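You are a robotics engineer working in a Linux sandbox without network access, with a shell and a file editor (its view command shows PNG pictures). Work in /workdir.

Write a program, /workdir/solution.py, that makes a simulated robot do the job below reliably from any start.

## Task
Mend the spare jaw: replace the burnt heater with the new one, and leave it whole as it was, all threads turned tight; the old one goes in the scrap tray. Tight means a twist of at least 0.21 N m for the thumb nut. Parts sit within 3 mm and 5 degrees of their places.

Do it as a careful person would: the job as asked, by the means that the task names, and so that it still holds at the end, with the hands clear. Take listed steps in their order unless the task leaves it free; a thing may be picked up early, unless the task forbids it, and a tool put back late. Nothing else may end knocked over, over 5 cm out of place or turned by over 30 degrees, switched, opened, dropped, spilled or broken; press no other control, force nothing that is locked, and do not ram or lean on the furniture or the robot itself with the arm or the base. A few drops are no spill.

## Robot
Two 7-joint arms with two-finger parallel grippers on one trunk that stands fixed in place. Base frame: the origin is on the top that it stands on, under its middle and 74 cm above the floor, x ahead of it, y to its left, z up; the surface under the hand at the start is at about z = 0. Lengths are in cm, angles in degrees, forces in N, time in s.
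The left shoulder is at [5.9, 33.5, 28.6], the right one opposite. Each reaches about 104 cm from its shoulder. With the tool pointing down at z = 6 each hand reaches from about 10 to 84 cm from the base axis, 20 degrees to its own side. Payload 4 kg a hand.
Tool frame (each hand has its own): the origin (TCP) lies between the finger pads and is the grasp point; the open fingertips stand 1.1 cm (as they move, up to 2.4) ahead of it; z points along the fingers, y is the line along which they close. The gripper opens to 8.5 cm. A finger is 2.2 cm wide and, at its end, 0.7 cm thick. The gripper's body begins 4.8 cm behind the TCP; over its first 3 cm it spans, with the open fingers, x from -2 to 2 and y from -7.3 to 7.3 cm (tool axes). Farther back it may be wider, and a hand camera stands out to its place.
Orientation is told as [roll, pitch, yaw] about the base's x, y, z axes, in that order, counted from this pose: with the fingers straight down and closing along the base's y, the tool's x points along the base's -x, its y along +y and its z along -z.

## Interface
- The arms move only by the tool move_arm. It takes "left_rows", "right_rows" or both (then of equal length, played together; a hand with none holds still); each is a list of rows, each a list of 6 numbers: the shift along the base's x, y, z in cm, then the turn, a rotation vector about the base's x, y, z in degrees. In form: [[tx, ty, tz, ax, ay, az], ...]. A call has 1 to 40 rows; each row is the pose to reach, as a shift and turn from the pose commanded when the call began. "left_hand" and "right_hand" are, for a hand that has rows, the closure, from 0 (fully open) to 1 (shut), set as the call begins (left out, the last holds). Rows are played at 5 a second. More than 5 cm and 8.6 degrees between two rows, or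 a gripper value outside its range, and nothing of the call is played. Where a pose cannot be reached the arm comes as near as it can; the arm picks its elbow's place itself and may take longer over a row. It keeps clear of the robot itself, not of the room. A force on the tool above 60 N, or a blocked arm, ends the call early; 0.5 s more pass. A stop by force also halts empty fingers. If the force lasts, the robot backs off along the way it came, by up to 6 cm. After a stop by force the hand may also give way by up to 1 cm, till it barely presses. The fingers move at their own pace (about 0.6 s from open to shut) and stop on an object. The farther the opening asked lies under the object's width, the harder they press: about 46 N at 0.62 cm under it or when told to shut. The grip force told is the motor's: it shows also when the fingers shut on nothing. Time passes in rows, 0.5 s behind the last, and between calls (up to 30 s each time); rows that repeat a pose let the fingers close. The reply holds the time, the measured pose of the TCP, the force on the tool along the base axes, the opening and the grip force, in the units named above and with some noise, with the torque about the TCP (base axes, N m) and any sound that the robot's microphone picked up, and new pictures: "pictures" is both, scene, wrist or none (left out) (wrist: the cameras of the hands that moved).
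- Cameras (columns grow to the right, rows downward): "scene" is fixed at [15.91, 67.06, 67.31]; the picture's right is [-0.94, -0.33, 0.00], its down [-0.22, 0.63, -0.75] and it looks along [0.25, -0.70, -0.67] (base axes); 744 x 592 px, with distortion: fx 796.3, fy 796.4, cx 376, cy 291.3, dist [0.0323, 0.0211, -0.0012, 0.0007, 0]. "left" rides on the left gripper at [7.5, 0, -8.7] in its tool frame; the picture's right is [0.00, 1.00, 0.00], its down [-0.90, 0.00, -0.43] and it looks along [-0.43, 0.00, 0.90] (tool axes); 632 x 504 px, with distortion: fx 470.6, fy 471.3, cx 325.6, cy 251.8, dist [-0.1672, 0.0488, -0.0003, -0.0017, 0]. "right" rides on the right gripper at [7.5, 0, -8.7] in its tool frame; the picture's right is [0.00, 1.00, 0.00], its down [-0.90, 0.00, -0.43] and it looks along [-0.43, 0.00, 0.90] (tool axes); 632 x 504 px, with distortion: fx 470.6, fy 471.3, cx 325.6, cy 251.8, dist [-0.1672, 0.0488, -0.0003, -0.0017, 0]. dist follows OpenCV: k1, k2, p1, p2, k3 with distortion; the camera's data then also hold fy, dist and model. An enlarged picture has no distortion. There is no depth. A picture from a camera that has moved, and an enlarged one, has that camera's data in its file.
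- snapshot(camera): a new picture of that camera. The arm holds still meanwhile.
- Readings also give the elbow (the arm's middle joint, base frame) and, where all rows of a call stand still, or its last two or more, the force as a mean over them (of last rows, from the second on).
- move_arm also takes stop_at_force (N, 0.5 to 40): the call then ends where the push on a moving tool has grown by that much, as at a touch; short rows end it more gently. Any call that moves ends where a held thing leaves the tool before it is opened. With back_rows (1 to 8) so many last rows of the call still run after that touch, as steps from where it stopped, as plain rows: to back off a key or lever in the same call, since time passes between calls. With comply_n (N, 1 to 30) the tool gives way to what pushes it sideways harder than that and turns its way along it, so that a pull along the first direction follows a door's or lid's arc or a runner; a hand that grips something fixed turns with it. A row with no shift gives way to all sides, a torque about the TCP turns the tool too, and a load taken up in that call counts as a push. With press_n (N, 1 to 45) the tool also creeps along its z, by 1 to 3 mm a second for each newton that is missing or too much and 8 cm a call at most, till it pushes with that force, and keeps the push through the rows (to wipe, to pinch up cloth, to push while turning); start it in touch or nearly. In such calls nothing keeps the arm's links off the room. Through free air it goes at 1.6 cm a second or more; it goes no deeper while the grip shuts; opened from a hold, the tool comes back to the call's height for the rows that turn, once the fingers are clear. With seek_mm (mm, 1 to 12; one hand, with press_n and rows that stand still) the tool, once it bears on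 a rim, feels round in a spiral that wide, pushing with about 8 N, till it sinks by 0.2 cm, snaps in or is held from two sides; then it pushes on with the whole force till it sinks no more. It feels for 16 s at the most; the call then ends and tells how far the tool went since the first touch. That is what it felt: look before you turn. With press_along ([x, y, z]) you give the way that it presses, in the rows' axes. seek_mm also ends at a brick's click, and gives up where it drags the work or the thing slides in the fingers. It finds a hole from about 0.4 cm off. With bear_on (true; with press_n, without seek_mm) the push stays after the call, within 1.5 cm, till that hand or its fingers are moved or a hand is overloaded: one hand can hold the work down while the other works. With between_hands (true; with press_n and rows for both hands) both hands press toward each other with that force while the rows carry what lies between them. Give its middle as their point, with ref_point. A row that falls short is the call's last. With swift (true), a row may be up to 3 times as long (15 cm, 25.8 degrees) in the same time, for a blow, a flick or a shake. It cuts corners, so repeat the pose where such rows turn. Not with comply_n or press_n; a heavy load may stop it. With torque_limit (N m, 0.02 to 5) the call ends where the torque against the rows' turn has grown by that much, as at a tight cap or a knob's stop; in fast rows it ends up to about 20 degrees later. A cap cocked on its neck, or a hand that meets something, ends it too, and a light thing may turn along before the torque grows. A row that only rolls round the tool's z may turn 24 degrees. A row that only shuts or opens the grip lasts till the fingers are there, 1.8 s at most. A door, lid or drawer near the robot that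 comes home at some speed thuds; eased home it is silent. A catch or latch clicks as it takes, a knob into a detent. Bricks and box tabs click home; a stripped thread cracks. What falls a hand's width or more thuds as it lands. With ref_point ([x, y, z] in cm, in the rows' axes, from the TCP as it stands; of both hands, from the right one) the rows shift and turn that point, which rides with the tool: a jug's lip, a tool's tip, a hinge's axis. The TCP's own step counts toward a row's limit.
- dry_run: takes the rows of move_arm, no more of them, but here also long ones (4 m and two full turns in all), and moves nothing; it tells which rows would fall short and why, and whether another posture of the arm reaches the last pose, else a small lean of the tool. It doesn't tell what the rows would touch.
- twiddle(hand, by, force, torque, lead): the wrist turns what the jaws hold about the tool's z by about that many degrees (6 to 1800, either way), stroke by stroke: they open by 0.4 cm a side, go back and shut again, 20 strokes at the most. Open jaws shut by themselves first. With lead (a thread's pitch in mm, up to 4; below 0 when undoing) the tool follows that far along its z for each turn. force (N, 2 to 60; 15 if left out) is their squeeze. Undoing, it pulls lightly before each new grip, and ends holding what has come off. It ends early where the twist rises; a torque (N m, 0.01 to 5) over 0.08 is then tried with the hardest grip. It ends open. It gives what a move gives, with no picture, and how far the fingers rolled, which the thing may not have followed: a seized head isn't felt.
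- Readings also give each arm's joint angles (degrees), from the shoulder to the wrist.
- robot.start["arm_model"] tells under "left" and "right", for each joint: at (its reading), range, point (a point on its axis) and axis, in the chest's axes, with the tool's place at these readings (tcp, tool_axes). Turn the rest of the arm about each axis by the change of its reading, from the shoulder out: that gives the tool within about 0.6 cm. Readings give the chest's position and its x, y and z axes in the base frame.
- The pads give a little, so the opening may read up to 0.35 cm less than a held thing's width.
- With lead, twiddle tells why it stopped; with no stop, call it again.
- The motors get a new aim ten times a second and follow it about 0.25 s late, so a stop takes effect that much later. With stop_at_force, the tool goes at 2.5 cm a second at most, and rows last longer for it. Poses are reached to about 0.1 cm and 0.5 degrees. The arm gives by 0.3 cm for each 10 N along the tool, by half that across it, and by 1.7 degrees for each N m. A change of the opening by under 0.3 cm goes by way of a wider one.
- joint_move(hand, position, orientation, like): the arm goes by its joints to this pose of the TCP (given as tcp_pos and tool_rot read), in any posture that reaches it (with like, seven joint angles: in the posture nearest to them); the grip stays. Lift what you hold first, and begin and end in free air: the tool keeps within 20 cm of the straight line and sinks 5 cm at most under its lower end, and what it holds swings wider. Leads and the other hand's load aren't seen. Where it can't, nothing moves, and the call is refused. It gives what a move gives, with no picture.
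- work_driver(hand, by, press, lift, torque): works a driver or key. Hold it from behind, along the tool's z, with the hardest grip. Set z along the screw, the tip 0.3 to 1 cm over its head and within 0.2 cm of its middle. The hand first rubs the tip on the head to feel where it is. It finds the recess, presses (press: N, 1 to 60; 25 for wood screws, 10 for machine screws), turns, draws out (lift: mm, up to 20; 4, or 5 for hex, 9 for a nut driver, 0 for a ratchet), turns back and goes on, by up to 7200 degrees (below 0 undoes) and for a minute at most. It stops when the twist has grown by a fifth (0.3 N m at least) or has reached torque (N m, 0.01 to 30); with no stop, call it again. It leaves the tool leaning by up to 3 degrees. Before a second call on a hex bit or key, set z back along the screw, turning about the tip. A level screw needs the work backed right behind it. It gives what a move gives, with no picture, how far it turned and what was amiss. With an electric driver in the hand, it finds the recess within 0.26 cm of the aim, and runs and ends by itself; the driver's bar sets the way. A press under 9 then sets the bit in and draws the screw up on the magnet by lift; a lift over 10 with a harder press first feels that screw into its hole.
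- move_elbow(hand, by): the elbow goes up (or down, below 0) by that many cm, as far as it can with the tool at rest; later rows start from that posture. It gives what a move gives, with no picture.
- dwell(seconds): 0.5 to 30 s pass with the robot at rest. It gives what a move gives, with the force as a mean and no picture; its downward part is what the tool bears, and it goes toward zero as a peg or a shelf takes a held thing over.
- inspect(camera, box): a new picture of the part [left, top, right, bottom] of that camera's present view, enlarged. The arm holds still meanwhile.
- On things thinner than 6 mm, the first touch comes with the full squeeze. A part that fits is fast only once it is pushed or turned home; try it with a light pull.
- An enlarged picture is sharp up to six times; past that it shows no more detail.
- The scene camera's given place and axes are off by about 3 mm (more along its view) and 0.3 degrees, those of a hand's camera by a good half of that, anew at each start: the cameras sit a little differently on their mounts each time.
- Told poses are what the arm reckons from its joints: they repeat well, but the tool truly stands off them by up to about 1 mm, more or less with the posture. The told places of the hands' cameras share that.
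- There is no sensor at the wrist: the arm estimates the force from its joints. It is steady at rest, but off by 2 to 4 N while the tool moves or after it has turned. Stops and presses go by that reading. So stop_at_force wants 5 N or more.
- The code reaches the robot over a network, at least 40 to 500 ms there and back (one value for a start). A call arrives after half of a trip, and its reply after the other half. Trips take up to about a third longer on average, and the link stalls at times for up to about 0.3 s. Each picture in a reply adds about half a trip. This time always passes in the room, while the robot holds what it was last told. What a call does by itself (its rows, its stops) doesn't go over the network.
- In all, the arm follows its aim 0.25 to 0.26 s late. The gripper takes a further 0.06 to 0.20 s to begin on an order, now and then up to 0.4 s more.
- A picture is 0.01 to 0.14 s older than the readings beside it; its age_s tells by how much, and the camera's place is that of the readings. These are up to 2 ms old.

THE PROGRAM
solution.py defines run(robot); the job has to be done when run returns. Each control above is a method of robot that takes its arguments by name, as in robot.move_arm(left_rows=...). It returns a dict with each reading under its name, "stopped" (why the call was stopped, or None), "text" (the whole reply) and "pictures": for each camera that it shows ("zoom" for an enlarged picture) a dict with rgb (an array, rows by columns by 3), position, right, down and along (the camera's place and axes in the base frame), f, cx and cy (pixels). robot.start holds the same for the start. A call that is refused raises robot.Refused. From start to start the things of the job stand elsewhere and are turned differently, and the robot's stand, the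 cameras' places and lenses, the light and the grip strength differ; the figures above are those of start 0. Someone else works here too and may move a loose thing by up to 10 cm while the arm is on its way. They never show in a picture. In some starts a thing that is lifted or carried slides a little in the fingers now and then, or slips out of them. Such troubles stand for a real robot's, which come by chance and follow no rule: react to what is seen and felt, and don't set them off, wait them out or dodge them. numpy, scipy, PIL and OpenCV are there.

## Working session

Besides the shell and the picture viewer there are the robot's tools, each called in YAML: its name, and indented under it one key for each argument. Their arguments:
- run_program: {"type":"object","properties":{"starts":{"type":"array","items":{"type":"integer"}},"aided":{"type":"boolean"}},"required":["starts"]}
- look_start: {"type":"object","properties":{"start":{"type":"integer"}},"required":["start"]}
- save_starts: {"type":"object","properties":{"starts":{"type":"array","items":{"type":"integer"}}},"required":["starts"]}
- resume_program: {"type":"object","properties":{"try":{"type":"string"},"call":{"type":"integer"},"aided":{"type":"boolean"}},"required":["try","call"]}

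Start 0 reads:
time: 0.0
left_tcp_pos: [43.47, 14.87, 34.28]
left_tool_rot: [0.0, 0.0, 0.0]
left_wrist_force: [0.0, 0.0, 0.0]
left_moment: [0.0, 0.0, 0.0]
left_grip_width: 8.51
left_gripper_force: 0.1
left_joint angles: [-7.8, 20.6, -48.6, 81.9, 15.4, 84.4, 139.5]
left_elbow: [20.1, 35.7, 68.11]
right_tcp_pos: [49.17, -23.05, 28.59]
right_tool_rot: [0.0, 0.0, 0.0]
right_wrist_force: [0.0, 0.0, 0.0]
right_moment: [0.0, 0.0, 0.0]
right_grip_width: 8.51
right_gripper_force: 0.1
right_joint angles: [-22.8, 29.9, -57.6, 85.1, 25.4, 78.9, 143.9]
right_elbow: [24.61, -41.71, 65.29]
chest position: [-0.0, -0.01, 28.57]
chest axes: [[1.0, -0.0002, 0.0], [0.0002, 1.0, 0.0], [0.0, 0.0, 1.0]]
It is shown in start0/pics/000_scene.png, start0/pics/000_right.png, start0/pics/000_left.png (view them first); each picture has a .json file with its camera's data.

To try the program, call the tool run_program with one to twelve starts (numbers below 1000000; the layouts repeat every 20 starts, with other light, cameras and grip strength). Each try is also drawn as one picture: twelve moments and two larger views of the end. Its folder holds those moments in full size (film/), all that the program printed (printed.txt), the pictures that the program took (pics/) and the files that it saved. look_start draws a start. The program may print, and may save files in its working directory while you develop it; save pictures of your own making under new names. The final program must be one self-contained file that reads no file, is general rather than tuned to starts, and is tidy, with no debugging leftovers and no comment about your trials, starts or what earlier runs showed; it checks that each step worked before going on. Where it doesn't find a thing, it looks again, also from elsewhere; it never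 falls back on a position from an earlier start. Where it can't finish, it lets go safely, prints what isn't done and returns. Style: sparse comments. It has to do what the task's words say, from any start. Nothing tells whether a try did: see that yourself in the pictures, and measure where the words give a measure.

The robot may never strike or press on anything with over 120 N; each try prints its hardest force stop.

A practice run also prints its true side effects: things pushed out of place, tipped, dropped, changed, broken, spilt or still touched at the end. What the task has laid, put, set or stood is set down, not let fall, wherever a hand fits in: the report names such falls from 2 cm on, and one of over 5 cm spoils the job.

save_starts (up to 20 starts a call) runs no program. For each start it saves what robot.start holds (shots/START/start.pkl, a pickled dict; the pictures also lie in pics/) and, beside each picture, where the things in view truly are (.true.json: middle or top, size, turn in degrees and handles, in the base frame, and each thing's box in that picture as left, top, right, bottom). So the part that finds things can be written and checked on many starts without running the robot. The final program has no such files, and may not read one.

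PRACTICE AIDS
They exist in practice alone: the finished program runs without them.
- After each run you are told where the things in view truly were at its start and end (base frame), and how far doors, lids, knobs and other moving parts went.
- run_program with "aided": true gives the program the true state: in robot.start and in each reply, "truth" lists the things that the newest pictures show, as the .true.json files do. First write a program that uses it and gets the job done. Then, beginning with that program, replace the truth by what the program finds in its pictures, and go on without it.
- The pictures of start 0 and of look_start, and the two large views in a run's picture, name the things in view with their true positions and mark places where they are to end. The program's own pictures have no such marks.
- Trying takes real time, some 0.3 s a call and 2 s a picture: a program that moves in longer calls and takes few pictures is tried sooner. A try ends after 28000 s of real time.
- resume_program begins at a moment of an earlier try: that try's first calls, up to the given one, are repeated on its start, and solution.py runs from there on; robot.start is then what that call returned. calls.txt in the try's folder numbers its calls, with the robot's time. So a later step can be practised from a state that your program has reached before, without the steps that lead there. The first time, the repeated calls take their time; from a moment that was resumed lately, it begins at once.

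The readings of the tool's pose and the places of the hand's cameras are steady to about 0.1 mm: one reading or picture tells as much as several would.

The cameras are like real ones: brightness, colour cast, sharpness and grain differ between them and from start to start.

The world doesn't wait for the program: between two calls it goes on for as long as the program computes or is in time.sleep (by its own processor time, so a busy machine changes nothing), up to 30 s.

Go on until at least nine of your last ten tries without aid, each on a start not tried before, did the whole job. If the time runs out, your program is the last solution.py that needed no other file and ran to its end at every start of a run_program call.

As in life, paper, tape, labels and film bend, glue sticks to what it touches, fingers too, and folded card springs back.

```bash
cd /workdir; ls -laR . | head -50; for f in start0/pics/*.json; do echo $f; cat $f; echo; done; nproc; free -g; python3 -V
```

```text
.:
total 16
drwxr-xr-x  4 agent agent 4096 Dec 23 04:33 .
drwxr-xr-x 22 root  root  4096 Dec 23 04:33 ..
drwxr-xr-x  2 agent agent 4096 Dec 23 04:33 pics
drwxr-xr-x  3 agent agent 4096 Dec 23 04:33 start0

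./pics:
total 8
drwxr-xr-x 2 agent agent 4096 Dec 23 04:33 .
drwxr-xr-x 4 agent agent 4096 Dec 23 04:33 ..

./start0:
total 12
drwxr-xr-x 3 agent agent 4096 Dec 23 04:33 .
drwxr-xr-x 4 agent agent 4096 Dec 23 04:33 ..
drwxr-xr-x 2 agent agent 4096 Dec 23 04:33 pics

./start0/pics:
total 1396
drwxr-xr-x 2 agent agent   4096 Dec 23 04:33 .
drwxr-xr-x 3 agent agent   4096 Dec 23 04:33 ..
-rw-r--r-- 1 agent agent    271 Jan  1  1970 000_left.json
-rw-r--r-- 1 agent agent 372042 Jan  1  1970 000_left.png
-rw-r--r-- 1 agent agent    275 Jan  1  1970 000_right.json
-rw-r--r-- 1 agent agent 413880 Jan  1  1970 000_right.png
-rw-r--r-- 1 agent agent    273 Jan  1  1970 000_scene.json
-rw-r--r-- 1 agent agent 616431 Jan  1  1970 000_scene.png
start0/pics/000_left.json
{"position": [35.98, 14.88, 43.18], "right": [0.002, 1.0, -0.0007], "down": [0.903, -0.0015, 0.4296], "along": [0.4296, -0.0015, -0.903], "f": 470.6, "cx": 325.6, "cy": 251.8, "fy": 471.3, "dist": [-0.1672, 0.0488, -0.0003, -0.0017, 0], "model": "radial", "age_s": 0.032}
start0/pics/000_right.json
{"position": [41.71, -23.06, 37.29], "right": [0.0007, 1.0, -0.0011], "down": [0.9028, -0.0001, 0.4302], "along": [0.4302, -0.0014, -0.9028], "f": 470.6, "cx": 325.6, "cy": 251.8, "fy": 471.3, "dist": [-0.1672, 0.0488, -0.0003, -0.0017, 0], "model": "radial", "age_s": 0.017}
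start0/pics/000_scene.json
{"position": [15.91, 67.06, 67.31], "right": [-0.9443, -0.329, 0.0], "down": [-0.2189, 0.6284, -0.7465], "along": [0.2456, -0.7049, -0.6654], "f": 796.3, "cx": 376.0, "cy": 291.3, "fy": 796.4, "dist": [0.0323, 0.0211, -0.0012, 0.0007, 0], "model": "radial", "age_s": 0.101}
2
               total        used        free      shared  buff/cache   available
Mem:               3           0           3           0           0           3
Swap:              0           0           0
Python 3.13.15
```

View /workdir/start0/pics/000_scene.png

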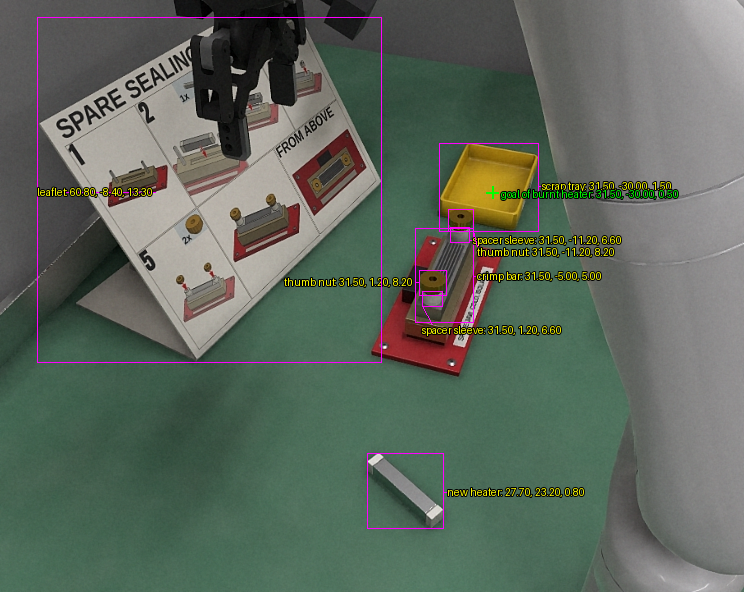

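View /workdir/start0/pics/000_right.png

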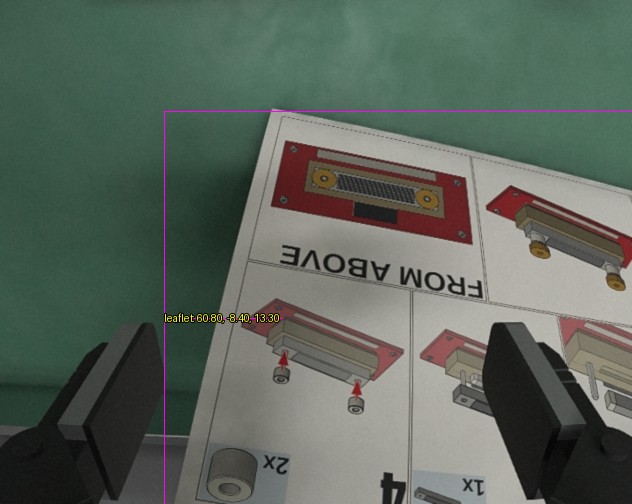

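View /workdir/start0/pics/000_left.png

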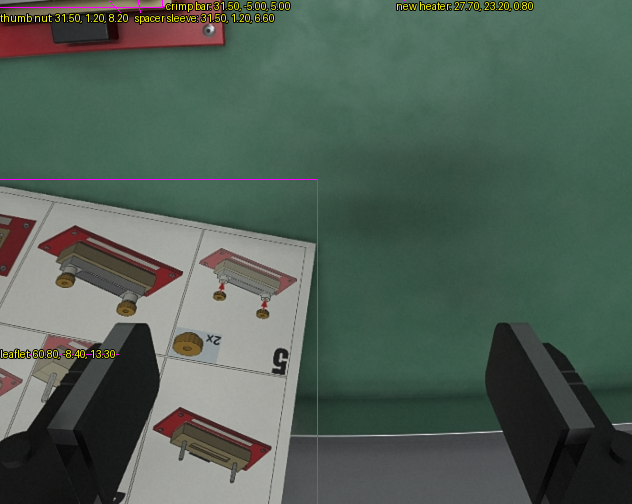

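save_starts:
  starts: [0,1,2,3,4,5,6,7,8,9,10,11,12,13,14,15,16,17,18,19]

```text
shots/0: start.pkl, pics/000_scene.true.json, pics/000_right.true.json, pics/000_left.true.json
shots/1: start.pkl, pics/000_scene.true.json, pics/000_right.true.json, pics/000_left.true.json
shots/2: start.pkl, pics/000_scene.true.json, pics/000_right.true.json, pics/000_left.true.json
shots/3: start.pkl, pics/000_scene.true.json, pics/000_right.true.json, pics/000_left.true.json
shots/4: start.pkl, pics/000_scene.true.json, pics/000_right.true.json, pics/000_left.true.json
shots/5: start.pkl, pics/000_scene.true.json, pics/000_right.true.json, pics/000_left.true.json
shots/6: start.pkl, pics/000_scene.true.json, pics/000_right.true.json, pics/000_left.true.json
shots/7: start.pkl, pics/000_scene.true.json, pics/000_right.true.json, pics/000_left.true.json
shots/8: start.pkl, pics/000_scene.true.json, pics/000_right.true.json, pics/000_left.true.json
shots/9: start.pkl, pics/000_scene.true.json, pics/000_right.true.json, pics/000_left.true.json
shots/10: start.pkl, pics/000_scene.true.json, pics/000_right.true.json, pics/000_left.true.json
shots/11: start.pkl, pics/000_scene.true.json, pics/000_right.true.json, pics/000_left.true.json
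shots/12: start.pkl, pics/000_scene.true.json, pics/000_right.true.json, pics/000_left.true.json
shots/13: start.pkl, pics/000_scene.true.json, pics/000_right.true.json, pics/000_left.true.json
shots/14: start.pkl, pics/000_scene.true.json, pics/000_right.true.json, pics/000_left.true.json
shots/15: start.pkl, pics/000_scene.true.json, pics/000_right.true.json, pics/000_left.true.json
shots/16: start.pkl, pics/000_scene.true.json, pics/000_right.true.json, pics/000_left.true.json
shots/17: start.pkl, pics/000_scene.true.json, pics/000_right.true.json, pics/000_left.true.json
shots/18: start.pkl, pics/000_scene.true.json, pics/000_right.true.json, pics/000_left.true.json
shots/19: start.pkl, pics/000_scene.true.json, pics/000_right.true.json, pics/000_left.true.json
```

```bash
cd /workdir; ls -la shots/0 shots/0/pics; cat shots/0/pics/000_scene.true.json; python3 -c "
import pickle,pprint
d=pickle.load(open('shots/0/start.pkl','rb'))
for k,v in d.items():
    if k=='pictures':
        for c,p in v.items(): print(c,{a:(b.shape if hasattr(b,'shape') and b.ndim>1 else b) for a,b in p.items()})
    else: print(k,repr(v))
"; pip list 2>/dev/null
```

```text
shots/0:
total 3176
drwxr-xr-x  3 agent agent    4096 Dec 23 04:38 .
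drwxr-xr-x 22 agent agent    4096 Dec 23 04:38 ..
drwxr-xr-x  2 agent agent    4096 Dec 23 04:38 pics
-rw-r--r--  1 agent agent 3237459 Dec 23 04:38 start.pkl

shots/0/pics:
total 1472
drwxr-xr-x 2 agent agent   4096 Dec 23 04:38 .
drwxr-xr-x 3 agent agent   4096 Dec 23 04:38 ..
-rw-r--r-- 1 agent agent    271 Jan  1  1970 000_left.json
-rw-r--r-- 1 agent agent 385663 Jan  1  1970 000_left.png
-rw-r--r-- 1 agent agent   1292 Jan  1  1970 000_left.true.json
-rw-r--r-- 1 agent agent    275 Jan  1  1970 000_right.json
-rw-r--r-- 1 agent agent 435756 Jan  1  1970 000_right.png
-rw-r--r-- 1 agent agent   1180 Jan  1  1970 000_right.true.json
-rw-r--r-- 1 agent agent    273 Jan  1  1970 000_scene.json
-rw-r--r-- 1 agent agent 643330 Jan  1  1970 000_scene.png
-rw-r--r-- 1 agent agent   1381 Jan  1  1970 000_scene.true.json
{"time_s": 0.0, "things": [{"name": "new heater", "centre": [27.7, 23.2, 0.8], "size": [9.0, 1.6, 1.6], "yaw": 152.0, "tilt": 0, "foot_top_z": [0.0, 1.6], "box": [367, 453, 443, 528]}, {"name": "crimp bar", "centre": [31.5, -5.0, 5.0], "size": [15.0, 3.0, 2.0], "yaw": -90.0, "tilt": 0, "foot_top_z": [4.0, 6.0], "box": [415, 228, 473, 322]}, {"name": "spacer sleeve", "centre": [31.5, 1.2, 6.6], "size": [2.1, 2.1, 1.6], "yaw": -90.0, "tilt": 0, "foot_top_z": [5.8, 7.4], "box": [422, 291, 442, 306]}, {"name": "spacer sleeve", "centre": [31.5, -11.2, 6.6], "size": [2.1, 2.1, 1.6], "yaw": -90.0, "tilt": 0, "foot_top_z": [5.8, 7.4], "box": [450, 227, 469, 242]}, {"name": "thumb nut", "centre": [31.5, 1.2, 8.2], "size": [2.8, 2.8, 1.6], "yaw": -90.0, "tilt": 0, "foot_top_z": [7.4, 9.0], "box": [419, 270, 446, 295]}, {"name": "thumb nut", "centre": [31.5, -11.2, 8.2], "size": [2.8, 2.8, 1.6], "yaw": -90.0, "tilt": 0, "foot_top_z": [7.4, 9.0], "box": [448, 209, 473,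 231]}, {"name": "scrap", "top": [31.5, -30.0, 0.5], "size": [15.2, 10.2], "yaw": -90.0}, {"name": "leaflet", "centre": [60.8, -8.4, 13.3], "size": [42.0, 19.3, 26.5], "yaw": -101.0, "tilt": 0, "foot_top_z": [0.0, 26.5], "box": [37, 17, 381, 362]}, {"name": "scrap tray", "centre": [31.5, -30.0, 1.5], "size": [16.0, 11.0, 3.0], "yaw": -90.0, "tilt": 0, "foot_top_z": [0.0, 3.0], "box": [439, 143, 538, 231]}]}stopped None
text 'time: 0.0\nleft_tcp_pos: [43.47, 14.87, 34.28]\nleft_tool_rot: [0.0, 0.0, 0.0]\nleft_wrist_force: [0.0, 0.0, 0.0]\nleft_moment: [0.0, 0.0, 0.0]\nleft_grip_width: 8.51\nleft_gripper_force: 0.1\nleft_joint angles: [-7.8, 20.6, -48.6, 81.9, 15.4, 84.4, 139.5]\nleft_elbow: [20.1, 35.7, 68.11]\nright_tcp_pos: [49.17, -23.05, 28.59]\nright_tool_rot: [0.0, 0.0, 0.0]\nright_wrist_force: [0.0, 0.0, 0.0]\nright_moment: [0.0, 0.0, 0.0]\nright_grip_width: 8.51\nright_gripper_force: 0.1\nright_joint angles: [-22.8, 29.9, -57.6, 85.1, 25.4, 78.9, 143.9]\nright_elbow: [24.61, -41.71, 65.29]\nchest position: [-0.0, -0.01, 28.57]\nchest axes: [[1.0, -0.0002, 0.0], [0.0002, 1.0, 0.0], [0.0, 0.0, 1.0]]'
time 0.0
left_tcp_pos [43.47, 14.87, 34.28]
left_tool_rot [0.0, 0.0, 0.0]
left_wrist_force [0.0, 0.0, 0.0]
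left_moment [0.0, 0.0, 0.0]
left_grip_width 8.51
left_gripper_force 0.1
left_joint angles [-7.8, 20.6, -48.6, 81.9, 15.4, 84.4, 139.5]
left_elbow [20.1, 35.7, 68.11]
right_tcp_pos [49.17, -23.05, 28.59]
right_tool_rot [0.0, 0.0, 0.0]
right_wrist_force [0.0, 0.0, 0.0]
right_moment [0.0, 0.0, 0.0]
right_grip_width 8.51
right_gripper_force 0.1
right_joint angles [-22.8, 29.9, -57.6, 85.1, 25.4, 78.9, 143.9]
right_elbow [24.61, -41.71, 65.29]
chest position [-0.0, -0.01, 28.57]
chest axes [[1.0, -0.0002, 0.0], [0.0002, 1.0, 0.0], [0.0, 0.0, 1.0]]
scene {'position': array([15.91, 67.06, 67.31]), 'right': array([-0.9443, -0.329 ,  0.    ]), 'down': array([-0.2189,  0.6284, -0.7465]), 'along': array([ 0.2456, -0.7049, -0.6654]), 'f': 796.3, 'cx': 376.0, 'cy': 291.3, 'fy': 796.4, 'dist': array([ 0.0323,  0.0211, -0.0012,  0.0007,  0.    ]), 'model': 'radial', 'age_s': 0.101, 'rgb': (592, 744, 3)}
right {'position': array([ 41.71, -23.06,  37.29]), 'right': array([ 7.0e-04,  1.0e+00, -1.1e-03]), 'down': array([ 9.028e-01, -1.000e-04,  4.302e-01]), 'along': array([ 0.4302, -0.0014, -0.9028]), 'f': 470.6, 'cx': 325.6, 'cy': 251.8, 'fy': 471.3, 'dist': array([-0.1672,  0.0488, -0.0003, -0.0017,  0.    ]), 'model': 'radial', 'age_s': 0.017, 'rgb': (504, 632, 3)}
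left {'position': array([35.98, 14.88, 43.18]), 'right': array([ 2.e-03,  1.e+00, -7.e-04]), 'down': array([ 0.903 , -0.0015,  0.4296]), 'along': array([ 0.4296, -0.0015, -0.903 ]), 'f': 470.6, 'cx': 325.6, 'cy': 251.8, 'fy': 471.3, 'dist': array([-0.1672,  0.0488, -0.0003, -0.0017,  0.    ]), 'model': 'radial', 'age_s': 0.032, 'rgb': (504, 632, 3)}
arm_model {'left': {'at': [-7.78, 20.59, -48.61, 81.88, 15.36, 84.42, 139.52], 'range': [[-175.0, 175.0], [-126.0, 126.0], [-175.0, 175.0], [2.0, 145.0], [-175.0, 175.0], [-117.0, 117.0], [-175.0, 175.0]], 'point': [[6.0, 33.0, -12.83], [5.93, 33.53, 0.0], [13.17, 35.17, 19.7], [20.12, 35.69, 39.56], [35.51, 21.74, 37.69], [43.51, 14.88, 36.65], [43.49, 14.87, 19.9]], 'axis': [[0.0, 0.0, -1.0], [-0.1353, 0.9908, 0.0], [0.3485, 0.0476, 0.9361], [0.6064, 0.7501, -0.2639], [0.7568, -0.6463, -0.0979], [0.6494, 0.7605, -0.0003], [-0.0007, 0.0003, -1.0]], 'slides': [False, False, False, False, False, False, False], 'tcp': [43.48, 14.88, 5.7], 'tool_axes': [[-1.0, 0.0002, 0.0007], [0.0002, 1.0, 0.0003], [-0.0007, 0.0003, -1.0]]}, 'right': {'at': [-22.84, 29.93, -57.55, 85.09, 25.4, 78.92, 143.93], 'range': [[-175.0, 175.0], [-126.0, 126.0], [-175.0, 175.0], [2.0, 145.0], [-175.0, 175.0], [-117.0, 117.0], [-175.0, 175.0]], 'point': [[6.0, -33.0, -12.83], [5.79, -33.5, 0.0], [15.22, -38.16, 18.24], [24.59, -41.74, 36.74], [40.82, -29.18, 32.99], [49.21, -23.04, 30.95], [49.19, -23.03, 14.21]], 'axis': [[0.0, 0.0, 1.0], [0.3882, 0.9216, 0.0], [-0.4598, 0.1937, -0.8666], [-0.4657, 0.7783, 0.4211], [-0.7927, -0.5785, 0.1925], [-0.5895, 0.8078, 0.0002], [0.0004, 0.0, 1.0]], 'slides': [False, False, False, False, False, False, False], 'tcp': [49.18, -23.03, 0.0], 'tool_axes': [[-1.0, -0.0008, 0.0004], [-0.0008, 1.0, 0.0], [-0.0004, 0.0, -1.0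]]}}
```

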